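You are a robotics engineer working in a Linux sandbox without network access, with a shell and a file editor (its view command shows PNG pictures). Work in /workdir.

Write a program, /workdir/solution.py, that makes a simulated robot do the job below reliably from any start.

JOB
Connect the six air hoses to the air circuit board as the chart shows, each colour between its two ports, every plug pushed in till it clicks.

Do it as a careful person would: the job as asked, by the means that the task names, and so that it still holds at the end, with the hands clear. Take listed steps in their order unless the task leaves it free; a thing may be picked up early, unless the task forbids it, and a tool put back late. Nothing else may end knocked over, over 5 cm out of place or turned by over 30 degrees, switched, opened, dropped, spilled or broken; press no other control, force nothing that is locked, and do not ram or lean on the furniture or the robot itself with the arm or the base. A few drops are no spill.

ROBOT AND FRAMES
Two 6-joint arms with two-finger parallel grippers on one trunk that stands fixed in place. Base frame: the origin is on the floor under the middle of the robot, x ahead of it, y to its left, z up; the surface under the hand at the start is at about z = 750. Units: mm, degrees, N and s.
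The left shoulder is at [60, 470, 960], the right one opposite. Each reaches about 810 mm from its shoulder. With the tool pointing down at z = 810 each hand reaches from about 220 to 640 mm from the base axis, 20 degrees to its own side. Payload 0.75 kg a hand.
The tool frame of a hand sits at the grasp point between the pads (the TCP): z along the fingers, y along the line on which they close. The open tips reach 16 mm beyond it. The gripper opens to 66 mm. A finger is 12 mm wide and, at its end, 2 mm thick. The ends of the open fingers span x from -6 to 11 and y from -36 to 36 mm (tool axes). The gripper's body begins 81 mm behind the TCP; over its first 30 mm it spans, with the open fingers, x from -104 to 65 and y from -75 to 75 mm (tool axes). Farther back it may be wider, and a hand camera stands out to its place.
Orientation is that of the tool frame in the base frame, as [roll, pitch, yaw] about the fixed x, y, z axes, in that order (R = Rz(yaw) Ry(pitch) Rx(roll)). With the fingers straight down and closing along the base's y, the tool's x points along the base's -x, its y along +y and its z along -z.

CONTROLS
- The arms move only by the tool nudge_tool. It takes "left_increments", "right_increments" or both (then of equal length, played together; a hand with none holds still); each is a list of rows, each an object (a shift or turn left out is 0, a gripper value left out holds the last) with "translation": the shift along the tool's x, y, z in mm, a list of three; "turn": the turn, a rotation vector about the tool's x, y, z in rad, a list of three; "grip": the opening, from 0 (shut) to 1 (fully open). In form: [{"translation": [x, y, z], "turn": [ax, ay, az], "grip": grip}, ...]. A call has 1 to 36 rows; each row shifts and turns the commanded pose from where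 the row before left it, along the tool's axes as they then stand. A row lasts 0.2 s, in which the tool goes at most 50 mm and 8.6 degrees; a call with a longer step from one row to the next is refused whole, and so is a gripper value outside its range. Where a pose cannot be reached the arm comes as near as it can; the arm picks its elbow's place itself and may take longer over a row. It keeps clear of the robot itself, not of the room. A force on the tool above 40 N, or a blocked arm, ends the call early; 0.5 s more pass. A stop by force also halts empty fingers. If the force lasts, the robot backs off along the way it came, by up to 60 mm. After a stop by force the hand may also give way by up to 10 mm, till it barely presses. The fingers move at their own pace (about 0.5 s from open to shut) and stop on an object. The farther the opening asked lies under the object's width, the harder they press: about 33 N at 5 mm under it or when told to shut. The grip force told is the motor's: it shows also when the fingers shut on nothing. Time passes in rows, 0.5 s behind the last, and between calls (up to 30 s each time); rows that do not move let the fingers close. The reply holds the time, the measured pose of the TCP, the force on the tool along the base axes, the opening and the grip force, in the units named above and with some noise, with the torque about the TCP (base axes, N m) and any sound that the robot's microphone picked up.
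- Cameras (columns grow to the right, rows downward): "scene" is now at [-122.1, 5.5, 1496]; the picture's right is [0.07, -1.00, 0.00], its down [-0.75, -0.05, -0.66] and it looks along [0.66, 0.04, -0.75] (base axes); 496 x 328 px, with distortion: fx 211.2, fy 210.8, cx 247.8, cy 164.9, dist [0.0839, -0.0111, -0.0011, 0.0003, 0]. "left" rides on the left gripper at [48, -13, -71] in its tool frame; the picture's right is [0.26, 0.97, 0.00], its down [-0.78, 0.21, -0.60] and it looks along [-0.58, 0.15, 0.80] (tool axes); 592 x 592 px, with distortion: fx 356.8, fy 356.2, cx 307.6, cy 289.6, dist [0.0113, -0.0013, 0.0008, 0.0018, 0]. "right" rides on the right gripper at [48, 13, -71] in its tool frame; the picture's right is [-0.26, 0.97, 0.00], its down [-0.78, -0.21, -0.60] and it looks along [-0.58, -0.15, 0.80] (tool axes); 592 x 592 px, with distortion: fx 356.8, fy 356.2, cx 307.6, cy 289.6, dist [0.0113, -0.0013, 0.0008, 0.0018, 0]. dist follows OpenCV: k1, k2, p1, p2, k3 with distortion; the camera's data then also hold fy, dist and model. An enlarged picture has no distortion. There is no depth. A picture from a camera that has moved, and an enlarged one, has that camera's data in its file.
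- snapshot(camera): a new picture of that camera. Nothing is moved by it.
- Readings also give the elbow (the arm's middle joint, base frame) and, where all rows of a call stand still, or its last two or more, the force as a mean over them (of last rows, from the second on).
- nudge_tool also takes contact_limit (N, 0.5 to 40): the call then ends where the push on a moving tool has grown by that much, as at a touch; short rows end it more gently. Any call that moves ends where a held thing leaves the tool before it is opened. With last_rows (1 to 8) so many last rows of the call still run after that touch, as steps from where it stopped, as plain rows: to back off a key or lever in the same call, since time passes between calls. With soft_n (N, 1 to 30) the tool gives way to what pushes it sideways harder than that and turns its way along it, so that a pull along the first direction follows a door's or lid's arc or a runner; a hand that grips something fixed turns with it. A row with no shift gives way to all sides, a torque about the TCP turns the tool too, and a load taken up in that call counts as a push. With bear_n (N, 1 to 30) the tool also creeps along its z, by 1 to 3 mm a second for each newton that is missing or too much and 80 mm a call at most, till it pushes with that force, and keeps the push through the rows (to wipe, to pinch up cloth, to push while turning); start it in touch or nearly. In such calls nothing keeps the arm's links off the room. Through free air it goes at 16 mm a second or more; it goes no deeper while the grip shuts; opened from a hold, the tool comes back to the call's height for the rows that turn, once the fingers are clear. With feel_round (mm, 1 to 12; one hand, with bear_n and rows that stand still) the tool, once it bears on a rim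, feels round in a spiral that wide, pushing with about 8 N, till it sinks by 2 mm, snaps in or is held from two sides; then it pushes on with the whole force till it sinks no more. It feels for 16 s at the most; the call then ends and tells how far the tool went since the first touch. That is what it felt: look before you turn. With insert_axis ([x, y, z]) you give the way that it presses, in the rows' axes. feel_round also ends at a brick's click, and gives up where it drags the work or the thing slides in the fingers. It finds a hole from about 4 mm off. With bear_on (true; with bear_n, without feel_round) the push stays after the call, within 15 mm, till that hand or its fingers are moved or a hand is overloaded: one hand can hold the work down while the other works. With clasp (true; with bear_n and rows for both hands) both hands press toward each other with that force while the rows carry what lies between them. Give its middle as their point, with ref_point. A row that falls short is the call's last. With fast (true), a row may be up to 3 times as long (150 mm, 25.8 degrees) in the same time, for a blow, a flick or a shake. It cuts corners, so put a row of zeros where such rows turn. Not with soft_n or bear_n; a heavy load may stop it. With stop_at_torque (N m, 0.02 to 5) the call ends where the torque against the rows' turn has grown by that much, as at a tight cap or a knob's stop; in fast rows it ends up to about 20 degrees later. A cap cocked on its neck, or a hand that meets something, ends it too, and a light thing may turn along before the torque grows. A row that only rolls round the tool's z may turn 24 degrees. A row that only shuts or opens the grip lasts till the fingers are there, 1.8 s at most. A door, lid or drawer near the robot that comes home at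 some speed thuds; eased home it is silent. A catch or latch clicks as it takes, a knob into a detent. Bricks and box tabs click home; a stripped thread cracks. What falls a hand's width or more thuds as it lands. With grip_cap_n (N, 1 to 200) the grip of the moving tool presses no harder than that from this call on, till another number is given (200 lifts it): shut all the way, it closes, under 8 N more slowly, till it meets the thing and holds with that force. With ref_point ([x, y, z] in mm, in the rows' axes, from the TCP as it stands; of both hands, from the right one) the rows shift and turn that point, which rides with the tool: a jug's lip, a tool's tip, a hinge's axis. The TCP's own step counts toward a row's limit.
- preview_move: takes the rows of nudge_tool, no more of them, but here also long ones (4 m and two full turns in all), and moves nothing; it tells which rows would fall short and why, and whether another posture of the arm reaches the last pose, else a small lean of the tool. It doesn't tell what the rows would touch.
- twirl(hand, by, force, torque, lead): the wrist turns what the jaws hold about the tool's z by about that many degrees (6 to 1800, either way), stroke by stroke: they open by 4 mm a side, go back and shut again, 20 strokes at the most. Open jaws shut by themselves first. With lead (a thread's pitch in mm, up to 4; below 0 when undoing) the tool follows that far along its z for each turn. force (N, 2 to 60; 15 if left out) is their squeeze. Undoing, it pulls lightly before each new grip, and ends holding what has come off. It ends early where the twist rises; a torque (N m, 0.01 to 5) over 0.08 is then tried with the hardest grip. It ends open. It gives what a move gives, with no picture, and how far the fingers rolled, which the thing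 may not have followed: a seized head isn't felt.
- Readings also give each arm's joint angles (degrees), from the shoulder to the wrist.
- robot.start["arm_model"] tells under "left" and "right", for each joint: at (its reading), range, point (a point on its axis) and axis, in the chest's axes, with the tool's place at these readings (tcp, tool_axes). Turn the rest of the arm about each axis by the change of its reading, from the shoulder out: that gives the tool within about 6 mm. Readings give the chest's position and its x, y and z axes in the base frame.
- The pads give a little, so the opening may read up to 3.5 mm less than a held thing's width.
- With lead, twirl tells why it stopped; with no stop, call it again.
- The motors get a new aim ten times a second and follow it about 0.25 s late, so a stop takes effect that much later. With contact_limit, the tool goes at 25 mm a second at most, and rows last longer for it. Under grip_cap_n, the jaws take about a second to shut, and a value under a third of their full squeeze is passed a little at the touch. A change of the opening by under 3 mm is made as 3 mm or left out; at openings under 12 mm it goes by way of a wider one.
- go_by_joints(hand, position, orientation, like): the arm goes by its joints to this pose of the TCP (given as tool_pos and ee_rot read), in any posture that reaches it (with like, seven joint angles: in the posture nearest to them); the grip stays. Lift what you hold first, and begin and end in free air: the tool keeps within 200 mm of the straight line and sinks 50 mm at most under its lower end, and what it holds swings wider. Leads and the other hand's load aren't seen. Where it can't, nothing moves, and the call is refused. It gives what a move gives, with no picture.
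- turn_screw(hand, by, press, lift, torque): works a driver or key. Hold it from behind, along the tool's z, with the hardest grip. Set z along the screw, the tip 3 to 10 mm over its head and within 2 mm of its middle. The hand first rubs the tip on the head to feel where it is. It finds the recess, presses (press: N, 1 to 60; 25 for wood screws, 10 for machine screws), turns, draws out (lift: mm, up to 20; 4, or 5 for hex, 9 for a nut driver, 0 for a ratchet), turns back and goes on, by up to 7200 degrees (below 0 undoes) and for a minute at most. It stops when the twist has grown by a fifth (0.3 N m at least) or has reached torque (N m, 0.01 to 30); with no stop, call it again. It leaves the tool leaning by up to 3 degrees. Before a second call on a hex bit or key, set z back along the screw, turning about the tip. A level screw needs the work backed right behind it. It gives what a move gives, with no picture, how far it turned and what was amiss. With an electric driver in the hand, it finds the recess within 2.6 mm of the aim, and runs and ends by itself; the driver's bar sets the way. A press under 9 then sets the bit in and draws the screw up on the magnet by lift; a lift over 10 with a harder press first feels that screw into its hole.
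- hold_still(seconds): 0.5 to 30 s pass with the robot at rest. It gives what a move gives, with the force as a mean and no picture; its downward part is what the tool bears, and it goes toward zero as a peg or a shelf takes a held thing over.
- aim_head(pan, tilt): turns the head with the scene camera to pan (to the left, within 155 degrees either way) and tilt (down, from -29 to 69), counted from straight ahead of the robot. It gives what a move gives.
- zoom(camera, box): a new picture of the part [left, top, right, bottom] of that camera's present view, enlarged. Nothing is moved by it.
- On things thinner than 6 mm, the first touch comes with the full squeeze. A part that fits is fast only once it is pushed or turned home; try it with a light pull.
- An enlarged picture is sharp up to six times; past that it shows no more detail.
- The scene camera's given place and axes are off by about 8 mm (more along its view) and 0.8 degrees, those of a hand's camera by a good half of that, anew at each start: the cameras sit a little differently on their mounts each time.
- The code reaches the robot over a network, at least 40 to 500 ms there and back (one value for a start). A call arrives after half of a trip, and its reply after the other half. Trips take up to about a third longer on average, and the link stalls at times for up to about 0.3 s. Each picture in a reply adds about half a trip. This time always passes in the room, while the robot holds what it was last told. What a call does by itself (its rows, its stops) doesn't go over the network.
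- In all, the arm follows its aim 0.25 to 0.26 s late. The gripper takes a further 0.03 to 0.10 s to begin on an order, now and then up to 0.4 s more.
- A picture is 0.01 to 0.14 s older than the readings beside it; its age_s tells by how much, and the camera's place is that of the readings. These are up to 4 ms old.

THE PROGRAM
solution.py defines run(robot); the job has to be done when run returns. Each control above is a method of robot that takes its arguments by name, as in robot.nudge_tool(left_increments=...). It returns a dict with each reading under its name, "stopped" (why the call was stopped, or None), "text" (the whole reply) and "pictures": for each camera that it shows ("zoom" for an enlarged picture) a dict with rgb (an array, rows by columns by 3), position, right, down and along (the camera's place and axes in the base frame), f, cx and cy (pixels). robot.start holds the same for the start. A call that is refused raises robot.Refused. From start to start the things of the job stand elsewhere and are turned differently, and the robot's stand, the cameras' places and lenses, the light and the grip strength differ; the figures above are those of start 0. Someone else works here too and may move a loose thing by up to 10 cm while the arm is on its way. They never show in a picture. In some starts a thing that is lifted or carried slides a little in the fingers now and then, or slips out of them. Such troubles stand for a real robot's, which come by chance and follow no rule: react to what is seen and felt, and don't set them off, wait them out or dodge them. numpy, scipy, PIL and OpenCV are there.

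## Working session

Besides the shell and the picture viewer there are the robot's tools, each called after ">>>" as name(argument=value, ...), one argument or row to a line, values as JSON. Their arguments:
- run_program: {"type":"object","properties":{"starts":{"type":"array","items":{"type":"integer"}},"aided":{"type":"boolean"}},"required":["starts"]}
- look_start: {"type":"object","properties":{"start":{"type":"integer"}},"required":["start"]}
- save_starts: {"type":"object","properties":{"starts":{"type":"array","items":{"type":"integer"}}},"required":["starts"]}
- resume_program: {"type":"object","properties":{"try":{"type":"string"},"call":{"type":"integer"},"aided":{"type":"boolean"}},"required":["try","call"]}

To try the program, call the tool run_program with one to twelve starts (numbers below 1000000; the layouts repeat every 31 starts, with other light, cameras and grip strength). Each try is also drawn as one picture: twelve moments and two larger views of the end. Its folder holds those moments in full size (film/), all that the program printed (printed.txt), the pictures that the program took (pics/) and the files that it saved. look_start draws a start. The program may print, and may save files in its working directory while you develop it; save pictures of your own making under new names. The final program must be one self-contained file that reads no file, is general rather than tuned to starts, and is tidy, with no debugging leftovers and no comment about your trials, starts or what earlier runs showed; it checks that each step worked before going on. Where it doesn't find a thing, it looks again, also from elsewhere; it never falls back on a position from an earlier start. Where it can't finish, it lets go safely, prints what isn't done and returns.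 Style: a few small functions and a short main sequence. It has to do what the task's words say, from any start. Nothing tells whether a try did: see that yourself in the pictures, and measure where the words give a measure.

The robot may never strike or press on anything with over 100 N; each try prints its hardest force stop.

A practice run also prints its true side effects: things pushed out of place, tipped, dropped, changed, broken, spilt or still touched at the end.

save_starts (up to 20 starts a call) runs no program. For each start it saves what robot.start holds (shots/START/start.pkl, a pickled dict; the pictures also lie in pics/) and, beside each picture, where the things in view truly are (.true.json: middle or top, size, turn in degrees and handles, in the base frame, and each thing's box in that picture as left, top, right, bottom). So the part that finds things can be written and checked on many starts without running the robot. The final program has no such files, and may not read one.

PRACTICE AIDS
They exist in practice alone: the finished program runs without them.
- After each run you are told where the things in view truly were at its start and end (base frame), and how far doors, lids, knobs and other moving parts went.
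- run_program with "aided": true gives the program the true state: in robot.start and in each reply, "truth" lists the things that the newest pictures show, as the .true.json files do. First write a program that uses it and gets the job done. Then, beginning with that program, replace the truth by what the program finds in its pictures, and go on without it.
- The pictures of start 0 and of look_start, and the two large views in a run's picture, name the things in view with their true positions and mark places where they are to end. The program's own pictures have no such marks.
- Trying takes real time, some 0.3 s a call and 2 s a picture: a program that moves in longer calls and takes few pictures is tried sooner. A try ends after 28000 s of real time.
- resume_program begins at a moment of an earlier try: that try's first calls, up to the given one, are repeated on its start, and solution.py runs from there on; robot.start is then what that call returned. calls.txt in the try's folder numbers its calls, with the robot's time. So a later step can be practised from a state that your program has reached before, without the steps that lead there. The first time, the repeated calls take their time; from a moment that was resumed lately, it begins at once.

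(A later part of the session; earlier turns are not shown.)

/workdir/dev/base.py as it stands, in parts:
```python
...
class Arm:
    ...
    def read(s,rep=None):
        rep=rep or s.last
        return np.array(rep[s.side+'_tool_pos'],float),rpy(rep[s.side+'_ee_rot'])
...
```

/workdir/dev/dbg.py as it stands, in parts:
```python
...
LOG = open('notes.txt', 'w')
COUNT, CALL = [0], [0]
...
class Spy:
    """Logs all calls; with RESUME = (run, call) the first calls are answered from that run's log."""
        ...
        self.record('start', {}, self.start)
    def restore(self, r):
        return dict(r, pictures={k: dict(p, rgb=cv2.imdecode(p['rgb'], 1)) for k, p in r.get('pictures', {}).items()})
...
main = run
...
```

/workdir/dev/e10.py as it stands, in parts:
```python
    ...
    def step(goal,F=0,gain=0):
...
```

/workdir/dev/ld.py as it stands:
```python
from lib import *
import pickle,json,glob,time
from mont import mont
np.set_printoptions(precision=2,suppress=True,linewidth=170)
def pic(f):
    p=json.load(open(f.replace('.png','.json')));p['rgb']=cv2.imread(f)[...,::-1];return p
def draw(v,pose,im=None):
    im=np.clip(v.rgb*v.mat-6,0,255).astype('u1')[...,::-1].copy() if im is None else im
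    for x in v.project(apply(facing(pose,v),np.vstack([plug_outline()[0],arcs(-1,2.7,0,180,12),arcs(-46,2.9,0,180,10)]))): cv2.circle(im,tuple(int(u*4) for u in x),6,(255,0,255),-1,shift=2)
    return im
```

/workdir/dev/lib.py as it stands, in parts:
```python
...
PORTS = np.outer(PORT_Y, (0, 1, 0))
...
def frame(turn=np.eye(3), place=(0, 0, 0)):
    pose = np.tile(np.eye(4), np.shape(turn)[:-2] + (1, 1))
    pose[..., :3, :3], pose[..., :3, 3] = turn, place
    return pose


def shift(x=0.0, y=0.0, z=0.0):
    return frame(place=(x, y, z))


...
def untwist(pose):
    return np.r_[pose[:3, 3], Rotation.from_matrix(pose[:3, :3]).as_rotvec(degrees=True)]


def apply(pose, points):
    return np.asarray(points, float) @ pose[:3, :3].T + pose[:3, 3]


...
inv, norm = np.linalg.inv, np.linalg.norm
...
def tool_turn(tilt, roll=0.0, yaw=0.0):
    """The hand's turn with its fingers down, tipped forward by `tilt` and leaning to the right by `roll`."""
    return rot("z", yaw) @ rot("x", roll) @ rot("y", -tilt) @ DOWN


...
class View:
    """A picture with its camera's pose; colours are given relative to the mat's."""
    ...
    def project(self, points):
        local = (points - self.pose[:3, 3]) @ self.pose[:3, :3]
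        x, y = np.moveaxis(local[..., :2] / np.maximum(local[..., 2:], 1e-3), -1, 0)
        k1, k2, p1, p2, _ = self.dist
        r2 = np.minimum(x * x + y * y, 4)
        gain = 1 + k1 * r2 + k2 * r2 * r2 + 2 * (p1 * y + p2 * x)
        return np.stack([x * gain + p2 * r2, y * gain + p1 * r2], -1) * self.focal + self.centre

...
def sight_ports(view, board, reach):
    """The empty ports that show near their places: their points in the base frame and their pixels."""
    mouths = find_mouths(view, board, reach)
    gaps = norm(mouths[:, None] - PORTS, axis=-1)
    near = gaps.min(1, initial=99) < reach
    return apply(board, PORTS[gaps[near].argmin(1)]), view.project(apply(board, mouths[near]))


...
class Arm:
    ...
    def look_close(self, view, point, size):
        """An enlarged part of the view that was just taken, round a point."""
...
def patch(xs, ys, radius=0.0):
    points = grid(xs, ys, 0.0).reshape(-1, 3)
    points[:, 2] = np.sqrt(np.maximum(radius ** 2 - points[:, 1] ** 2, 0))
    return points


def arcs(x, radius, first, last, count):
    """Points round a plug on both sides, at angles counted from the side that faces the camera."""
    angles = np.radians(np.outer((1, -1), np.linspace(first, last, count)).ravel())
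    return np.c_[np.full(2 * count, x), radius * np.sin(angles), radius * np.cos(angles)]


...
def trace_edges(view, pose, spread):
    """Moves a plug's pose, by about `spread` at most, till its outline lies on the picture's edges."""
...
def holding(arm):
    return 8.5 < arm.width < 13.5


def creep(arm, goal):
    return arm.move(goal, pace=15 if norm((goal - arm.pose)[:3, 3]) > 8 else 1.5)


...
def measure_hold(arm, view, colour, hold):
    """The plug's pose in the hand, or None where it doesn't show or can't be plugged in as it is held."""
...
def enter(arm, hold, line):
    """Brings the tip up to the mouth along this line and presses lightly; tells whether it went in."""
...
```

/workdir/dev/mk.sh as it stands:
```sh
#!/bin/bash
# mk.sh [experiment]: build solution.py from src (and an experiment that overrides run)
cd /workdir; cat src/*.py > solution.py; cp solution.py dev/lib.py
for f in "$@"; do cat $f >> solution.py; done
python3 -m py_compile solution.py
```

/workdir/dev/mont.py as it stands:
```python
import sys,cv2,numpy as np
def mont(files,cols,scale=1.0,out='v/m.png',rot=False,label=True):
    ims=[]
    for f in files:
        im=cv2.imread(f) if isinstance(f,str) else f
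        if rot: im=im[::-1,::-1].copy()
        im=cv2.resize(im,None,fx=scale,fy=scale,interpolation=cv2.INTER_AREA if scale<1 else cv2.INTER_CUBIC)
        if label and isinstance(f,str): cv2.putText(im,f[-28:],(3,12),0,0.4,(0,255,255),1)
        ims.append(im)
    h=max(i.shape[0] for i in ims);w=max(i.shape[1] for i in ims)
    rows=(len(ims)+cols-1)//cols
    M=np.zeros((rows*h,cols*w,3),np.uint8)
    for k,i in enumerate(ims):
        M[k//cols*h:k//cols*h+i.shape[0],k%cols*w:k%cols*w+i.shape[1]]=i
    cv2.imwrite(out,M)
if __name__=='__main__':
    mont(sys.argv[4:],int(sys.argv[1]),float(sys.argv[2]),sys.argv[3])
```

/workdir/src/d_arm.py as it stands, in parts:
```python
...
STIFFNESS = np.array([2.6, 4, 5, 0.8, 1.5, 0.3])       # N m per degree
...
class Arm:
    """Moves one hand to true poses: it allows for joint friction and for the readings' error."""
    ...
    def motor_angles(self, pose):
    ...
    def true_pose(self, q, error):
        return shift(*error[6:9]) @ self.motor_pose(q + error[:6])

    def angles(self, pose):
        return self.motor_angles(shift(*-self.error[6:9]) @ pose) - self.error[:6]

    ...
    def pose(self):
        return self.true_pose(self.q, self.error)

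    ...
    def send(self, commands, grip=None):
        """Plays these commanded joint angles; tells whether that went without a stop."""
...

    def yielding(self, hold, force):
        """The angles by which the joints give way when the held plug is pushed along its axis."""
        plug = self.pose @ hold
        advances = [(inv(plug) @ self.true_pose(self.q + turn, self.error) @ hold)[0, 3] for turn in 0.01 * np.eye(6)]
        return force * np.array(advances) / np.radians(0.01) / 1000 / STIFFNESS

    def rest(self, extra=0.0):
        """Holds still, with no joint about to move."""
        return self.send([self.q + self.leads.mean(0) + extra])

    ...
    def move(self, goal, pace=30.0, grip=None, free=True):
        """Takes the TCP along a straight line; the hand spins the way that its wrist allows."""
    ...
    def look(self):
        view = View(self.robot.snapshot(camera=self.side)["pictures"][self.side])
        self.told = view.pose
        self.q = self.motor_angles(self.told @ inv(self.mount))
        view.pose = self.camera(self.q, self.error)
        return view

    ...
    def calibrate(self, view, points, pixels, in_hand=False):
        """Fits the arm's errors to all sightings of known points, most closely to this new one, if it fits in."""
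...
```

View /workdir/v/m.png

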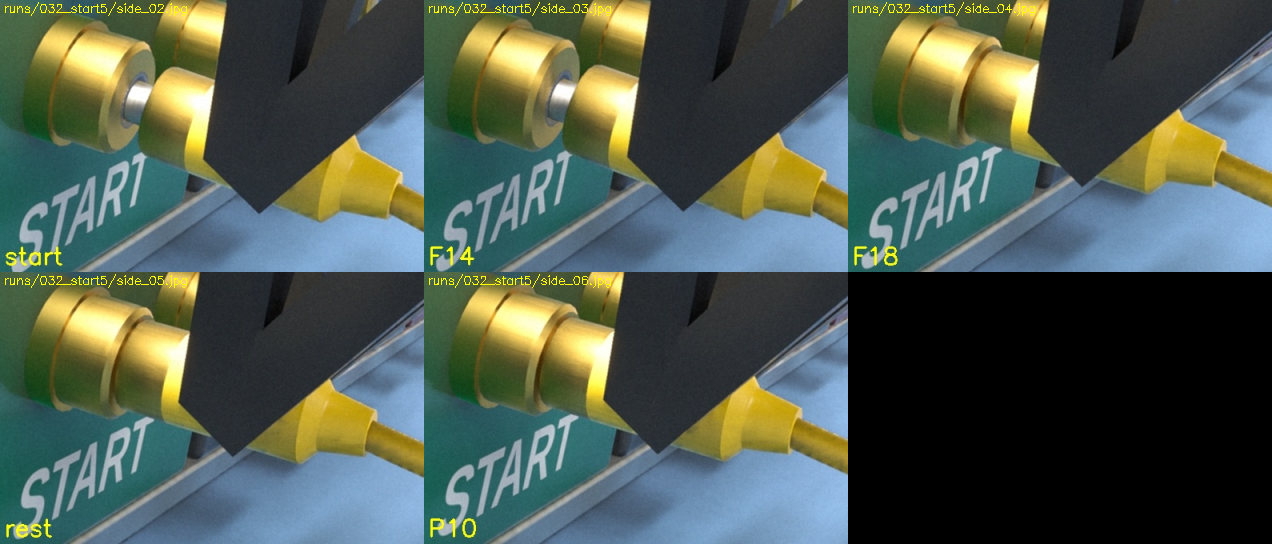

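```bash
cd /workdir && python3 - <<'E'
s=open('src/d_arm.py').read()
a=s.index('    def yielding');b=s.index('    def rest')
s=s[:a]+'''    def yielding(self, hold, *force):
        """The angles by which the joints give way when the held plug presses with this force, in its own axes."""
        plug = self.pose @ hold
        shifts = [(inv(plug) @ self.true_pose(self.q + turn, self.error) @ hold)[:len(force), 3]
                  for turn in 0.01 * np.eye(6)]
        return np.dot(shifts, force) / np.radians(0.01) / 1000 / STIFFNESS

'''+s[b:]
open('src/d_arm.py','w').write(s)
E
cat >> dev/dbg.py <<'E'
_follow = Arm.follow
FOLLOW = open('follow.pkl', 'wb')
def follow(self, path, grip=None, free=True, extra=0.0):
    q0, leads = self.q, self.leads.copy()
    r = _follow(self, path, grip, free, extra)
    pickle.dump((CALL[0], self.side, q0, np.array(path), leads, free, extra, self.motor_angles(self.command), self.q, r), FOLLOW); FOLLOW.flush()
    return r
Arm.follow = follow
E
cat > dev/e14.py <<'E'

RESUME=(31,48)
class Done(Exception): pass
def ramp(arm,hold,variant):
    start,snaps=arm.pose@hold,arm.snaps;out=[]
    for k,f in enumerate((14,17,20,23,26,29,32,35)):
        d=(inv(start)@arm.pose@hold)[0,3]
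        if variant==0: arm.rest(arm.yielding(hold,f))
        if variant==1: arm.send([arm.angles(start@shift(d)@inv(hold))+arm.leads.mean(0)+arm.yielding(hold,f,0,-0.15*f)])
        if variant==2: arm.follow([arm.angles(start@shift(d+1)@inv(hold))],free=False,extra=arm.yielding(hold,f-2))
        out.append((inv(start)@arm.pose@hold)[:3,3])
        if arm.snaps>snaps or out[-1][0]>7: break
    print('  v',variant,'F',f,'snap',arm.snaps-snaps,*out[-3:],arm.reply[arm.side+'_force'],file=LOG)
def plug_in(step,board):
    arm,hold=step.arm,step.hold
    for n,port in enumerate((4,4,4,5,6,7,8,9,10,11,11,10,9,8,7,6,5,3)):
        goal=board@shift(*PORTS[port]);turn=(goal@inv(hold))[:3,:3]
        arm.move(frame(turn,goal[:3,3]-turn@(0,-22*arm.sign,70)))
        view=arm.look();arm.calibrate(view,*sight_ports(view,board,8))
        if not holding(arm) or (hold:=measure_hold(arm,view,step.colour,hold)) is None: break
        arm.move(goal@shift(-26,0,20)@inv(hold))
        if enter(arm,hold,goal):
            ramp(arm,hold,(n+n//9)%3);arm.rest();home=arm.pose@hold
            for f in (8,12,15,18,21,24):
                arm.rest(arm.yielding(hold,-f));d=(inv(home)@arm.pose@hold)[0,3]
                if d<-2:break
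            print('  out at',f,file=LOG)
        arm.move(goal@shift(-25)@inv(hold),pace=8,free=False)
    raise Done
def run(robot):
    try: main(Spy(robot))
    except Done: pass
E
dev/mk.sh dev/dbg.py dev/e14.py; sed -n 44,52p runs/031_start5/calls.txt
```

```text
44 53.5 s nudge_tool
45 54.7 s nudge_tool
46 55.6 s nudge_tool
47 56.6 s nudge_tool
48 57.6 s nudge_tool
49 62.6 s nudge_tool
50 62.6 s snapshot
51 62.9 s zoom
52 64.2 s nudge_tool
```

>>> resume_program(
  try="031_start5",
  call=48,
  aided=true,
)

```text
start 5: the program ran to its end; ended at 200 s after 134 calls; force stops 6, the hardest at 40 N; side effects: yellow hose b is still touched; picture: runs/033_start5/film.png
truly, at the start (base frame, mm): green air hose middle [262.0, 79.0, 753.0]; green hose plug middle [272.0, 199.0, 756.0], turned -178.0 degrees; green hose plug middle [253.0, -42.0, 756.0], turned -98.0 degrees; red air hose middle [311.0, -242.0, 753.0]; red hose plug middle [293.0, -86.0, 756.0], turned 174.0 degrees; red hose plug middle [330.0, -397.0, 756.0], turned 153.0 degrees; black air hose middle [265.0, -77.0, 753.0]; black hose plug middle [297.0, 40.0, 756.0], turned 163.0 degrees; black hose plug middle [240.0, -195.0, 756.0], turned 168.0 degrees; blue air hose middle [346.0, -48.0, 753.0]; blue hose plug middle [368.0, 131.0, 756.0], turned 170.0 degrees; blue hose plug middle [340.0, -228.0, 756.0], turned -179.0 degrees; yellow air hose middle [452.0, -43.0, 753.0]; yellow hose plug middle [460.0, 98.0, 756.0], turned -1.0 degrees; yellow hose plug middle [444.0, -184.0, 756.0], turned 176.0 degrees; tall black liner middle [466.0, 347.0, 781.0], turned -90.0 degrees
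truly, at the end (base frame, mm): green air hose middle [262.0, 79.0, 753.0]; green hose plug middle [272.0, 199.0, 756.0], turned -178.0 degrees; green hose plug middle [253.0, -42.0, 756.0], turned -98.0 degrees; orange hose plug middle [216.0, -301.0, 756.0], turned -178.0 degrees; red air hose middle [311.0, -242.0, 753.0]; red hose plug middle [293.0, -86.0, 756.0], turned 174.0 degrees; red hose plug middle [330.0, -397.0, 756.0], turned 153.0 degrees; black air hose middle [265.0, -77.0, 753.0]; black hose plug middle [295.0, 41.0, 756.0], turned -14.0 degrees; black hose plug middle [240.0, -195.0, 756.0], turned 28.0 degrees; blue air hose middle [333.0, -41.0, 753.0]; blue hose plug middle [359.0, 137.0, 756.0], turned -17.0 degrees; blue hose plug middle [340.0, -221.0, 756.0], turned -176.0 degrees; yellow air hose middle [395.0, -182.0, 792.0]; yellow hose plug middle [358.0, -56.0, 756.0], turned 11.0 degrees; yellow hose plug middle [478.0, -253.0, 842.0], turned -164.0 degrees
```

```bash
cd /workdir && tail -n +21 runs/033_start5/notes.txt | sed 's/stopped in row.*limit/force/; s/(the readings.*//' | cut -c1-170; cat > dev/an6.py <<'E'
import pickle,numpy as np,sys,glob
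np.set_printoptions(precision=2,suppress=True,linewidth=200,formatter={'float':lambda x:'%5.2f'%x})
def load(run):
    F=[]
    with open(glob.glob('runs/%03d_*/follow.pkl'%run)[0],'rb') as f:
        while True:
            try:F.append(pickle.load(f))
            except EOFError:return F
if __name__=='__main__':
  for n,side,q0,path,leads,free,extra,cmd,q,r in load(int(sys.argv[1])):
    if free and side==sys.argv[2] and int(sys.argv[3])<=n<=int(sys.argv[4]):
        d=np.diff([q0,*path],axis=0)[-1]
        print(n,'%2d'%len(path),'dq',d[:5],'lag',(cmd-q)[:5],'miss',(path[-1]-q)[:5])
E
python3 dev/an6.py 33 right 0 110
```

```text
  #51 held [-2.   0.   1.3  0.  -0.1 -0.3] [ 2.8 -0.9 -6.3  0.   6.   0. ] 0.29 0.68
  #63 enter [-3.4 -0.5 -0.2] [-1.3 -0.4 -0.2] [1.1 0.2 0.8] [2.7 0.2 0.5] [4.9 0.4 0.5] [5.9 0.4 0.6] [6.4 0.6 0. ]
  #66 heard: snap
  v 0 F 20 snap 1 [ 0.3 -0.1 -0. ] [ 0.5 -0.2  0.1] [ 4.6 -0.9  1.7] [-23.5, -5.3, -6.4]
  out at 15
  #71 heard: pop
  #73 cal right 4 0.8 1.4 True
  #74 held [-0.2 -0.6  0.1  0.  -0.2 -1.1] [ 2.3 -0.7 -6.5  0.   6.7 -0. ] 0.27 0.74
  #86 enter [-2.1  0.6 -0.1] [-1.   1.3 -0. ] [-0.4  0.2 -0.1] [ 1.7 -0.2  0.1] [ 4.  -0.3  0.1] [ 4.6 -0.2 -0. ] [ 5.  -0.1 -0.1]
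  #93 STOP right ['force at 40 N 
  v 1 F 35 snap 0 [ 1.   0.1 -0.1] [0.8 0.2 0.4] [ 1.6 -0.  -0.4] [-39.2, -7.0, 1.7]
  out at 8
  #100 cal right 3 0.6 1.3 True
  #101 held [ 0.2  0.1  1.5  0.  -2.8  0.3] [ 5.4 -1.  -6.7  0.   4.5 -0. ] 0.29 0.74
  #113 enter [-16.1   8.8  -2.5] [-22.5  -0.9  -6.8] [-64.   35.9  -1.5] [-62.    1.4   3.4] [-63.9   3.9   2.4] [-92.2  28.4   4.8] [-81.9  -2.3   7.1]
  #116 cal right 5 0.5 1.4 True
  #117 held [-0.2  0.3 -0.   0.   0.3  0.4] [ 3.8 -0.4 -6.4 -0.   5.3  0. ] 0.29 0.76
  #129 enter [-2.3 -0.3 -0.4] [-7.8  2.9 -3.8] [-38.3  36.8   1.6] [-29.7  -4.    1.9] [-42.6  21.2   5.3] [-27.2  -9.5   3.4] [-50.   36.4   6.2]
  #132 cal right 4 1.1 1.5 True
  #133 held [-0.  -0.  -0.1 -0.   0.   0. ] [ 6.  -1.6 -2.3 -0.  -5.3  0. ] 0.33 0.72
  #145 enter [-1.8 -1.3 -1.2] [-1.4  1.9 -1. ] [-21.2  33.1   3.6] [-15.1  -4.9  -0.7] [-30.5  35.2   7.9] [-18.9  -5.6   2.7] [-32.5  33.5  11.3]
  #148 cal right 4 0.6 1.3 True
  #149 held [-0.   0.   0.1  0.  -0.3  0.2] [ 7.1 -1.9 -2.2  0.  -6.8  0. ] 0.35 0.74
  #161 enter [-3.7 -0.6 -0.7] [-2.1 -0.5  0.3] [ 0.1 -0.3  0.8] [ 2.5 -0.3  0.3] [ 4.1 -0.2  0.4] [ 5.  -0.3  0.3] [ 5.2 -0.3  0.3]
  #165 STOP right ['force at 40 N 
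  #167 STOP right ['force at 40 N 
  #169 STOP right ['force at 40 N 
  #171 STOP right ['force at 40 N 
  #173 STOP right ['force at 40 N 
  v 2 F 35 snap 0 [ 2.   0.2 -0. ] [ 4.3  0.2 -0.4] [ 6.8  0.1 -0.4] [-1.3, -2.1, 3.8]
  out at 15
  #181 cal right 4 1.0 1.7 True
  #182 held [-5.6 -0.2  1.9  0.  -3.  -0.3] [-5.1 -0.   1.7 -0.  -0.7  0. ] 0.35 0.71
3  5 dq [-6.22 -2.41 -0.18 -0.02  2.01] lag [-0.06 -1.65 -0.32 -0.03  0.12] miss [ 0.14  0.45  0.23  0.05 -0.08]
23 10 dq [ 1.34  3.22  1.34 -4.05 -5.50] lag [ 0.32  0.10  0.33 -0.80 -0.72] miss [ 0.12 -0.40 -0.17 -0.60 -0.52]
25  6 dq [-4.31 -0.33 -1.08  4.76  0.95] lag [-0.07 -1.93 -0.51  0.13  0.30] miss [ 0.13  0.17  0.04 -0.07  0.10]
27 12 dq [-0.69  1.59 -1.14 -5.48 -2.69] lag [ 0.04 -0.22 -0.59 -1.17 -0.26] miss [ 0.15 -0.44 -0.07 -0.55  0.31]
29 17 dq [-2.24 -0.37  0.54  4.47  0.06] lag [-0.18 -2.02  0.26 -0.08  0.02] miss [-0.18 -0.04 -0.12 -0.23 -0.25]
31  8 dq [-1.24 -0.15 -6.13  0.17 10.06] lag [ 0.13 -1.55 -0.76  0.08  0.83] miss [ 0.26  0.46 -0.20  0.09  0.74]
39 11 dq [ 1.74  6.57 -7.54 -1.56 -0.03] lag [ 0.25 -0.25 -0.79 -0.45 -0.02] miss [-0.03 -0.16 -0.08  0.56  0.20]
40  3 dq [-0.03  2.30  0.93  0.18 -3.34] lag [-0.13 -0.26  0.09  0.11 -0.48] miss [-0.21 -0.06 -0.20  0.06 -0.26]
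42  2 dq [-0.29  1.37 -0.86  0.48 -0.37] lag [ 0.04 -0.45 -0.49 -0.05 -0.08] miss [ 0.12 -0.21  0.27 -0.15  0.32]
43  5 dq [ 0.02  0.12  0.06 -0.04 -0.10] lag [ 0.29 -0.42  0.13 -0.51 -0.08] miss [ 0.09 -0.03 -0.02  0.07  0.10]
44  6 dq [ 0.02  0.14 -0.01  0.01 -0.12] lag [ 0.16 -0.48 -0.28 -0.21 -0.11] miss [-0.05 -0.07 -0.02  0.04 -0.00]
47  2 dq [-0.13 -1.62  0.14  0.06  1.14] lag [-0.16 -2.94  0.06 -0.05  0.35] miss [-0.17 -1.26 -0.08 -0.06 -0.28]
48  2 dq [ 0.18 -1.81 -2.33  0.11  3.12] lag [ 0.15 -2.84 -0.69 -0.12  0.35] miss [-0.13 -0.45 -0.11 -0.09 -0.08]
49 11 dq [ 0.24 -0.38  0.91 -0.72 -3.37] lag [ 0.15 -2.76 -0.19 -0.32 -0.10] miss [-0.04 -0.06 -0.27  0.24  0.01]
52  2 dq [ 1.75  1.72  0.04 -0.79 -1.24] lag [ 0.14 -0.51  0.05 -0.45 -0.53] miss [-0.02 -0.05  0.17 -0.06 -0.43]
53  2 dq [-0.36  1.45 -0.67 -0.23 -1.02] lag [-0.11 -0.56 -0.30 -0.13 -0.24] miss [-0.00 -0.07  0.36  0.30  0.17]
54  3 dq [-0.15  0.17 -0.27  0.20  0.17] lag [-0.02 -0.50 -0.43 -0.44  0.07] miss [ 0.09  0.04 -0.02 -0.35 -0.30]
55  4 dq [-0.06  0.13 -0.25 -0.03 -0.00] lag [-0.10 -0.45 -0.62 -0.38 -0.24] miss [-0.06  0.06 -0.20 -0.14 -0.16]
56  4 dq [-0.09  0.12 -0.27  0.02  0.03] lag [-0.09 -0.51 -0.55 -0.38  0.05] miss [-0.01 -0.04  0.01 -0.04  0.02]
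57  2 dq [-0.11  0.13 -0.31  0.06  0.11] lag [-0.12 -0.43 -0.78 -0.20  0.18] miss [-0.03  0.07 -0.22  0.17  0.06]
72  3 dq [-1.24 -1.75 -0.49  1.05  1.35] lag [-0.35 -2.74 -0.58  0.03 -0.23] miss [-0.24 -0.00  0.13  0.28 -0.39]
75  2 dq [ 1.61  1.68  0.35 -0.74 -1.59] lag [ 0.01 -0.35  0.44 -0.43 -0.89] miss [-0.14  0.10  0.43 -0.12 -0.55]
76  2 dq [-0.42  1.53 -0.55 -0.26 -1.08] lag [-0.05 -0.28 -0.39 -0.58 -0.41] miss [ 0.23  0.10  0.22 -0.19  0.32]
77  3 dq [-0.07  0.23 -0.32  0.04  0.22] lag [-0.18 -0.42 -0.60 -0.03 -0.04] miss [-0.06 -0.11 -0.14  0.03  0.07]
78  4 dq [-0.10  0.09 -0.28  0.07  0.09] lag [-0.20 -0.59 -0.25 -0.10 -0.36] miss [-0.04 -0.20  0.31 -0.06 -0.30]
79  3 dq [-0.11  0.08 -0.18  0.05 -0.01] lag [-0.14 -0.42 -0.76 -0.25 -0.15] miss [ 0.05  0.11 -0.42 -0.17  0.27]
80  3 dq [-0.05  0.14 -0.35 -0.00  0.16] lag [-0.11 -0.58 -0.45 -0.35 -0.11] miss [ 0.04 -0.12  0.19  0.03  0.10]
99  5 dq [-1.88 -0.83 -0.88 -0.38  0.43] lag [-5.45 -3.09 -0.15 -4.50 -1.83] miss [-5.25 -0.99  0.40 -4.30 -2.03]
102  2 dq [-1.13  1.65 -0.77 -1.32 -0.98] lag [-5.73 -0.33 -0.63 -5.02 -1.92] miss [-4.83 -0.83 -0.36 -4.12 -1.72]
103  5 dq [-1.09  0.54 -0.59 -0.88 -0.66] lag [-6.14 -0.23 -1.02 -4.57 -1.96] miss [-4.54 -0.15 -0.49 -2.97 -1.06]
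104  4 dq [-1.23  0.23 -0.63 -0.67 -0.16] lag [-5.96 -0.50 -0.89 -4.86 -1.94] miss [-3.66 -0.31 -0.02 -2.56 -0.34]
105  4 dq [-0.99  0.12 -0.39 -0.58  0.00] lag [-5.96 -0.17 -1.21 -4.74 -1.52] miss [-2.96  0.24 -0.32 -1.74 -0.42]
106  3 dq [-1.08  0.28 -0.51 -0.51 -0.03] lag [-5.90 -0.41 -1.18 -4.75 -1.43] miss [-2.20 -0.17 -0.07 -1.05  0.45]
107  2 dq [-1.20  0.11 -0.43 -0.46  0.34] lag [-5.87 -0.33 -1.57 -4.61 -0.88] miss [-1.47  0.03 -0.41 -0.21 -0.23]
```

```bash
cd /workdir && cat > dev/spy.py <<'E'
import pickle,glob,sys
def load_spy(run):
    out = []
    with open(glob.glob('/workdir/runs/%03d_*/spy.pkl' % run)[0], 'rb') as f:
        while True:
            try: out.append(pickle.load(f))
            except EOFError: return out
if __name__=='__main__':
    S=load_spy(int(sys.argv[1]));side=sys.argv[2]
    for n in range(int(sys.argv[3]),int(sys.argv[4])+1):
        name,kw,r=S[n]
        rows=kw.get(side+'_increments')
        print(n,name,(len(rows),[round(sum(x.get('translation',[0]*3)[k] for x in rows),1) for k in range(3)]) if rows else [round(x,1) for x in kw.get('position',[])],r and (r.get('time_s'),r.get(side+'_tool_pos'),r.get(side+'_force'),r.get(side+'_gripper_width'),r.get('stopped')),r and [l for l in r['text'].split('\n') if not l.startswith(('left','right','chest','head','time','stops so'))])
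E
python3 dev/spy.py 33 right 91 99
```

```text
91 nudge_tool (1, [-5.2, -3.6, 1.2]) (108.2, [485.5, -50.0, 802.2], [-27.5, 0.7, 2.5], 10.8, None) []
92 nudge_tool (1, [-5.0, -3.5, 1.1]) (109.0, [485.8, -49.9, 802.2], [-30.0, 0.7, 2.1], 10.8, None) []
93 nudge_tool (1, [-5.4, -3.7, 1.3]) (109.9, [485.6, -49.8, 802.6], [-5.7, -6.7, 2.6], 10.8, 'stopped in row 1 (right hand): the force on the tool passed its limit at 40 N (the readings are from after the stop); the commanded pose is now the measured one') ['stopped in row 1 (right hand): the force on the tool passed its limit at 40 N (the readings are from after the stop); the commanded pose is now the measured one']
94 go_by_joints [487.0, -48.0, 811.1] (110.7, [485.5, -49.8, 802.7], [-3.5, -4.1, 3.0], 10.8, None) []
95 nudge_tool (2, [-59.3, -41.2, 11.6]) (111.7, [486.3, -50.1, 801.8], [-39.2, -7.0, 1.7], 10.8, None) []
96 nudge_tool (2, [59.3, 39.6, -13.8]) (113.2, [429.6, -10.2, 798.1], [-0.1, 2.8, 1.2], 10.8, None) []
97 nudge_tool (2, [69.1, 48.2, -21.3]) (114.1, [354.1, 27.8, 791.3], [-5.4, -11.5, 0.8], 10.8, None) []
98 nudge_tool (17, [-45.8, -47.6, -4.0]) (118.1, [394.7, -16.1, 790.6], [5.5, 9.6, -4.1], 10.8, None) []
99 nudge_tool (6, [-46.0, -21.6, -46.9]) (119.8, [427.3, -37.2, 843.1], [0.2, 0.7, -5.2], 10.8, None) []
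```

```bash
cd /workdir && python3 - <<'E'
import sys;sys.path.insert(0,'dev')
from spy import *
S=load_spy(33)
for n in (95,96): print(S[n][2]['text'],'\n',S[n][1],list(S[n][2].keys()))
E
python3 dev/spy.py 33 right 160 180 | cut -c1-150
```

```text
time_s: 111.7
left_tool_pos: [320.2, 399.5, 1111.6]
left_ee_rot: [-178.8, 2.7, 179.1]
left_force: [1.1, -1.3, 0.3]
left_moment: [0.09, 0.09, 0.01]
left_gripper_width: 66.0
left_finger_force: 0.1
left_joint angles: [14.7, -18.1, 0.0, 99.0, 0.6, 96.3, 13.8]
left_elbow: [25.1, 478.9, 1264.1]
right_tool_pos: [486.3, -50.1, 801.8]
right_ee_rot: [180.0, 25.3, -179.9]
right_force: [-39.2, -7.0, 1.7]
right_moment: [0.1, 0.59, -0.28]
right_gripper_width: 10.8
right_finger_force: 30.3
right_joint angles: [50.9, 49.9, 0.0, 64.7, -24.9, 51.5, 64.0]
right_elbow: [229.2, -262.1, 1108.1]
right joints allow a turn about the tool's z of: [110.0, -240.0]
chest position: [-0.6, 0.1, 959.9]
chest axes: [[1.0, 0.0, 0.0007], [0.0, 1.0, 0.0], [-0.0007, 0.0, 1.0]]
head pan, tilt: [-0.1, 51.9]
stops so far: 1, the hardest at 40 N 
 {'right_increments': [{'translation': [-29.57094826172886, -20.977690596932838, 4.998097212100333], 'turn': [0.016703917567516113, -0.042766548115767786, 0.02069529662980344]}, {'translation': [-29.74952043827207, -20.266751138864993, 6.611375922471885], 'turn': [0.016703917567516113, -0.042766548115767786, 0.02069529662980344]}]} ['stopped', 'text', 'time_s', 'left_tool_pos', 'left_ee_rot', 'left_force', 'left_moment', 'left_gripper_width', 'left_finger_force', 'left_joint angles', 'left_elbow', 'right_tool_pos', 'right_ee_rot', 'right_force', 'right_moment', 'right_gripper_width', 'right_finger_force', 'right_joint angles', 'right_elbow', "right joints allow a turn about the tool's z of", 'chest position', 'chest axes',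 'head pan, tilt', 'stops so far', 'truth', 'pictures']
time_s: 113.2
left_tool_pos: [320.2, 399.5, 1111.5]
left_ee_rot: [-178.8, 2.7, 179.1]
left_force: [0.9, -0.2, -0.1]
left_moment: [0.03, 0.11, 0.01]
left_gripper_width: 66.0
left_finger_force: 0.1
left_joint angles: [14.7, -18.1, 0.0, 99.0, 0.6, 96.3, 13.8]
left_elbow: [25.1, 478.9, 1264.1]
right_tool_pos: [429.6, -10.2, 798.1]
right_ee_rot: [178.7, 21.6, -177.1]
right_force: [-0.1, 2.8, 1.2]
right_moment: [0.13, -0.25, 0.1]
right_gripper_width: 10.8
right_finger_force: 30.1
right_joint angles: [56.7, 49.7, 0.0, 64.9, -20.8, 53.0, 64.3]
right_elbow: [206.8, -247.0, 1109.1]
right joints allow a turn about the tool's z of: [110.0, -240.0]
chest position: [-0.1, 0.2, 960.1]
chest axes: [[1.0, 0.0, 0.0], [0.0, 1.0, 0.0], [0.0, 0.0, 1.0]]
head pan, tilt: [-0.1, 51.9]
stops so far: 1, the hardest at 40 N 
 {'right_increments': [{'translation': [29.734971563102818, 19.397976957943275, -7.692296059645287], 'turn': [-0.016210434888935168, 0.04097264938251783, -0.023063035934064873]}, {'translation': [29.562085137601546, 20.19417201498866, -6.156297713310498], 'turn': [-0.016210434888935168, 0.04097264938251783, -0.023063035934064873]}]} ['stopped', 'text', 'time_s', 'left_tool_pos', 'left_ee_rot', 'left_force', 'left_moment', 'left_gripper_width', 'left_finger_force', 'left_joint angles', 'left_elbow', 'right_tool_pos', 'right_ee_rot', 'right_force', 'right_moment', 'right_gripper_width', 'right_finger_force', 'right_joint angles', 'right_elbow', "right joints allow a turn about the tool's z of", 'chest position', 'chest axes', 'head pan, tilt', 'stops so far', 'truth', 'pictures']
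160 nudge_tool (1, [-2.9, -0.5, 0.3]) (180.5, [486.0, -188.3, 802.0], [-21.9, -7.3, 2.9], 10.8, None) []
161 nudge_tool (1, [-0.7, -0.1, 0.5]) (181.3, [486.2, -188.2, 802.0], [-22.2, -6.3, 3.6], 10.8, None) []
162 nudge_tool (1, [-2.6, -1.0, -0.5]) (182.0, [486.6, -188.1, 802.0], [-24.4, -8.0, 4.3], 10.8, None) []
163 nudge_tool (1, [-4.7, -1.4, 0.7]) (182.8, [487.6, -188.0, 801.6], [-24.1, -0.8, 7.6], 10.8, None) []
164 nudge_tool (1, [-5.2, -2.3, -1.1]) (183.6, [487.8, -188.0, 801.5], [-33.3, -6.6, 4.8], 10.8, None) []
165 nudge_tool (1, [-5.8, -1.4, -2.1]) (184.8, [487.6, -188.1, 801.9], [-2.9, -1.6, 4.6], 10.8, 'stopped in row 1 (right hand): the force on the tool 
166 go_by_joints [489.4, -186.7, 809.2] (185.6, [487.5, -188.1, 802.0], [-3.6, -1.5, 4.1], 10.8, None) []
167 nudge_tool (1, [-35.9, -10.9, -2.2]) (186.7, [487.8, -188.0, 801.7], [-4.2, -2.3, 5.9], 10.8, 'stopped in row 1 (right hand): the force on the too
168 go_by_joints [489.6, -186.5, 809.0] (187.5, [487.7, -188.0, 801.8], [-2.7, -1.1, 4.7], 10.8, None) []
169 nudge_tool (1, [-41.0, -12.4, -4.4]) (188.6, [488.3, -188.0, 802.0], [-2.6, -1.0, 4.4], 10.8, 'stopped in row 1 (right hand): the force on the too
170 go_by_joints [490.1, -186.6, 809.3] (189.3, [488.2, -188.0, 802.0], [-1.8, -0.6, 3.5], 10.8, None) []
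171 nudge_tool (1, [-41.0, -15.2, 1.2]) (190.4, [490.6, -188.1, 801.5], [-0.5, 0.2, 3.7], 10.8, 'stopped in row 1 (right hand): the force on the tool 
172 go_by_joints [492.4, -186.7, 808.8] (191.2, [490.5, -188.1, 801.5], [-1.2, 0.3, 3.4], 10.8, None) []
173 nudge_tool (2, [-44.8, -17.7, 0.6]) (192.4, [493.0, -188.1, 801.5], [1.7, 2.0, 5.7], 10.8, 'stopped in row 2 (right hand): the force on the tool p
174 go_by_joints [494.8, -186.7, 808.8] (193.2, [492.9, -188.2, 801.5], [-1.3, -2.1, 3.8], 10.8, None) []
175 nudge_tool (1, [0.1, -0.1, -0.0]) (194.0, [492.9, -188.1, 801.6], [-0.9, -1.8, 2.6], 10.8, None) []
176 nudge_tool (1, [11.5, 3.3, 1.7]) (194.8, [492.7, -188.1, 801.7], [10.8, 2.0, 3.7], 10.8, None) []
177 nudge_tool (1, [5.9, 1.6, 0.8]) (195.6, [492.4, -188.1, 801.4], [10.3, 0.2, 5.0], 10.8, None) []
178 nudge_tool (1, [4.7, 1.3, 0.8]) (196.3, [490.2, -187.7, 801.5], [13.7, 1.1, 6.7], 10.8, None) []
179 nudge_tool (5, [9.7, -5.0, -25.7]) (197.9, [452.5, -190.7, 796.9], [7.8, 6.7, -4.3], 10.8, None) []
180 nudge_tool (4, [-45.3, -67.1, -41.1]) (199.3, [478.8, -254.8, 852.8], [7.4, 4.7, -4.3], 10.8, None) []
```

```bash
cd /workdir && cat > dev/e15.py <<'E'

RESUME=(31,51)
class Done(Exception): pass
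ARMS=[]
_cal=calibrate_at_board
def calibrate_at_board(a,b): ARMS.append((a,b));return _cal(a,b)
def ring(x,r): return np.array([(x,r*np.cos(t),r*np.sin(t)) for t in np.linspace(0,2*np.pi,40)])
def side_view(arm,hold,line,tag):
    o,board=[x for x in ARMS if x[0] is not arm][0]
    v=o.look()
    c=o.look_close(v,apply(line,(-22,0,0)),170)
    im=np.clip(c.rgb*c.mat-6,0,255).astype('u1')[...,::-1].copy()
    COUNT[0]+=1;pickle.dump((im,c.__dict__,line,arm.pose@hold),open('side_%02d.pkl'%COUNT[0],'wb'))
    print(tag,untwist(inv(line)@arm.pose@hold))
def enter(arm,hold,line):
    o,board=[x for x in ARMS if x[0] is not arm][0]
    p=apply(line,(-18,0,0))
    o.move(frame(tool_turn(40,0,-90),p+(0,150,90)),grip=1);o.move(frame(tool_turn(55,0,-80),p+(-25,95,50)))
    for gap in (18, 13, 9, 5.5, 3):
        creep(arm, line @ shift(-gap) @ inv(hold))
    side_view(arm,hold,line,'gap3')
    for force in (0, 3, 6, 9, 10, 10):
        depth, *across = (inv(line) @ arm.pose @ hold)[:3, 3]
        goal = line @ shift(depth + 1.5, *np.multiply(across, depth > 1))
        arm.follow([arm.angles(goal @ inv(hold))], free=False, extra=arm.yielding(hold, force))
        if force in(3,9): side_view(arm,hold,line,'f%d'%force)
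    for f in (14,17,20,23,26):
        arm.rest(arm.yielding(hold,f,0,2))
        if arm.snaps: break
    arm.rest();side_view(arm,hold,line,'home %d'%f)
    h=measure_hold(arm,arm.look(),'yellow',hold)
    raise Done
def run(robot):
    try: main(Spy(robot))
    except Done: pass
E
dev/mk.sh dev/dbg.py dev/e15.py
```

```text
(no output)
```

>>> resume_program(
  try="031_start5",
  call=51,
  aided=true,
)

```text
start 5: the program ran to its end; ended at 94 s after 28 calls; force stops 0; side effects: yellow hose b is still touched; picture: runs/034_start5/film.png
truly, at the start (base frame, mm): green air hose middle [262.0, 79.0, 753.0]; green hose plug middle [272.0, 199.0, 756.0], turned -178.0 degrees; green hose plug middle [253.0, -42.0, 756.0], turned -98.0 degrees; red air hose middle [311.0, -242.0, 753.0]; red hose plug middle [293.0, -86.0, 756.0], turned 174.0 degrees; red hose plug middle [330.0, -397.0, 756.0], turned 153.0 degrees; black air hose middle [265.0, -77.0, 753.0]; black hose plug middle [297.0, 40.0, 756.0], turned 163.0 degrees; black hose plug middle [240.0, -195.0, 756.0], turned 168.0 degrees; blue air hose middle [346.0, -48.0, 753.0]; blue hose plug middle [368.0, 131.0, 756.0], turned 170.0 degrees; blue hose plug middle [340.0, -228.0, 756.0], turned -179.0 degrees; yellow air hose middle [452.0, -43.0, 753.0]; yellow hose plug middle [460.0, 98.0, 756.0], turned -1.0 degrees; yellow hose plug middle [444.0, -184.0, 756.0], turned 176.0 degrees; tall black liner middle [466.0, 347.0, 781.0], turned -90.0 degrees
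truly, at the end (base frame, mm): green air hose middle [262.0, 79.0, 753.0]; green hose plug middle [272.0, 199.0, 756.0], turned -178.0 degrees; green hose plug middle [253.0, -42.0, 756.0], turned -98.0 degrees; orange hose plug middle [216.0, -301.0, 756.0], turned -178.0 degrees; red air hose middle [311.0, -242.0, 753.0]; red hose plug middle [293.0, -86.0, 756.0], turned 174.0 degrees; red hose plug middle [330.0, -397.0, 756.0], turned 153.0 degrees; black air hose middle [265.0, -77.0, 753.0]; black hose plug middle [297.0, 40.0, 756.0], turned 163.0 degrees; black hose plug middle [240.0, -195.0, 756.0], turned 168.0 degrees; blue air hose middle [346.0, -48.0, 753.0]; blue hose plug middle [368.0, 131.0, 756.0], turned 170.0 degrees; blue hose plug middle [340.0, -228.0, 756.0], turned -179.0 degrees; yellow air hose middle [413.0, 11.0, 768.0]; yellow hose plug middle [497.0, -47.0, 793.0], turned -25.0 degrees; air circuit chart middle [754.0, -79.0, 906.0], turned -89.0 degrees
gap3 [-3.2 -0.1 -0.2 -0.1  0.1  0.1]
f3 [ 1.1 -0.1  0.4 -0.1  0.  -0.1]
f9 [ 5.2  0.1  0.2  0.1  0.  -0. ]
home 20 [11.  -0.1  2.7 -0.2 -0.9  0.1]
```

```bash
cd /workdir && grep held runs/034_start5/notes.txt; cat > dev/t9.py <<'E'
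from ld import *
def ring(x,r): return np.array([(x,r*np.cos(t),r*np.sin(t)) for t in np.linspace(0,2*np.pi,36)])
ims=[]
for f in sorted(glob.glob('runs/%s*/side_*.pkl'%sys.argv[1])) if (sys:=__import__('sys')) else 0:
    im,d,line,plug=pickle.load(open(f,'rb'));v=View.__new__(View);v.__dict__=d
    im=cv2.resize(im,None,fx=1.5,fy=1.5,interpolation=cv2.INTER_CUBIC)
    for P,rs,c in((line,((0,6.5),(0,3),(12,8)),(255,0,0)),(plug,((0,2.5),(-12,6),(-19,6),(-38,6),(-46,2.9)),(255,0,255))):
        for x in v.project(apply(P,np.vstack([ring(*r) for r in rs]))): cv2.circle(im,tuple(int((u+.5)*1.5*4) for u in x),5,c,-1,shift=2)
    for x in v.project(apply(line,[(x,0,0) for x in range(-55,10,2)])): cv2.circle(im,tuple(int((u+.5)*1.5*4) for u in x),5,(0,0,255),-1,shift=2)
    ims.append(im[::-1,::-1][220:660].copy())
mont(ims,2,1,'v/m.png')
E
python3 dev/t9.py 034
```

```text
  #51 held [-2.   0.2  1.1 -0.   0.3 -0.1] [ 0.5 -0.3  0.1  0.   0.7  0. ] 0.44 0.71
  #79 held [ 1.1  0.1 -1.7 -0.   0.8  1.2] [-0.8  0.2  6.9  0.  -9.   0. ] 0.42 0.58
```

View /workdir/v/m.png

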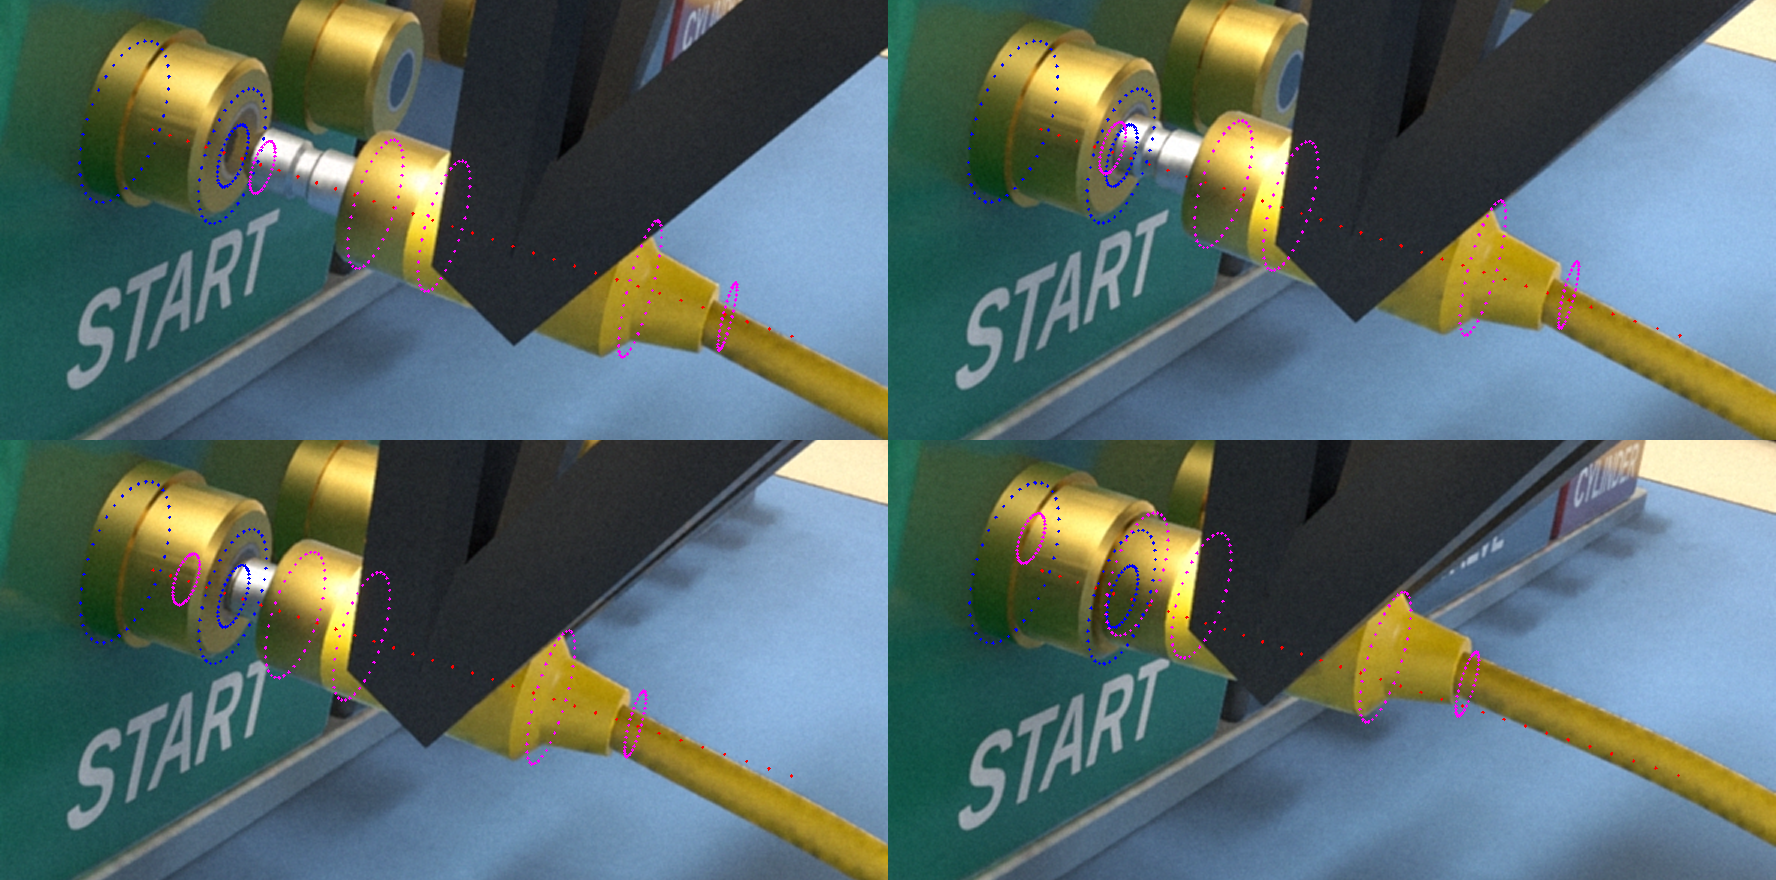

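```bash
cd /workdir && cat > dev/t10.py <<'E'
from ld import *
import lib,sys
def outline(rear,boot):
    def f():
        rings = np.vstack([arcs(rear, 6, 95, 145, 9), arcs(-19, 6, 4, 68, 9), arcs(-12, 6, 4, 68, 9)])
        sides = np.vstack([patch(np.linspace(-36, -20, 8), (-6, 6))]+ [patch([x+boot], (-r, r)) for x, r in ((-45.5, 2.98), (-44.5, 3.15), (-43.5, 3.32))])
        return np.vstack([rings, sides]), np.vstack([np.cross((1, 0, 0), rings) / 6, 0 * sides + (1, 0, 0)])
    return f
fs=sorted(glob.glob('runs/030_*/held*.pkl'))+sorted(glob.glob('runs/034_*/held*.pkl'))
for rear,boot in ((-38,0),(-37.5,0),(-37,0),(-37,1),(-37.5,1),(-36.5,1)):
    lib.plug_outline=outline(rear,boot);out=[]
    for f in fs:
        if '030_start5/held09' in f: continue
        im,mat,pose,focal,centre,h=pickle.load(open(f,'rb'));v=View.__new__(View);v.rgb=((im[...,::-1]+6.)/mat).astype('f');v.mat,v.pose,v.focal,v.centre,v.dist=mat,pose,focal,centre,np.zeros(5)
        g=h
        for k in range(3): g,a=trace_edges(v,g,np.array([5,2,5,1,10,5]))
        tilt=np.degrees(np.arcsin(g[2,0]));out.append((*untwist(inv(h)@g)[[0,1,2,4,5]],tilt-(25 if tilt>19 else 15),g[1,3],a))
    out=np.array(out);print(rear,boot,out[:-2].mean(0),out[:-2].std(0),out[-2:,5])
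E
python3 dev/t10.py
```

```text
-38 0 [ 0.   -0.    0.   -0.01  0.02  1.48 -0.    0.69] [0.12 0.02 0.02 0.19 0.05 1.08 0.42 0.06] [0.24 0.93]
-37.5 0 [-0.51  0.02  0.55 -0.84  0.04  0.66  0.03  0.66] [0.2  0.25 0.1  0.35 0.41 1.14 0.33 0.07] [-1.76  0.31]
-37 0 [-1.22  0.    1.1  -1.41 -0.03  0.09  0.01  0.58] [0.37 0.49 0.26 0.65 0.73 1.44 0.43 0.06] [-2.27  0.33]
-37 1 [-1.53  0.13  1.1  -0.89  0.11  0.61  0.13  0.66] [0.23 0.47 0.19 0.52 0.55 1.33 0.41 0.04] [-2.    0.59]
-37.5 1 [-0.99  0.04  0.51  0.02  0.01  1.52  0.04  0.66] [0.16 0.2  0.08 0.29 0.09 1.07 0.3  0.05] [-0.17  1.13]
-36.5 1 [-1.66  0.15  1.88 -2.96  0.37 -0.79  0.15  0.57] [0.96 0.83 0.78 3.04 1.49 1.46 0.72 0.05] [-3.57  0.38]
```

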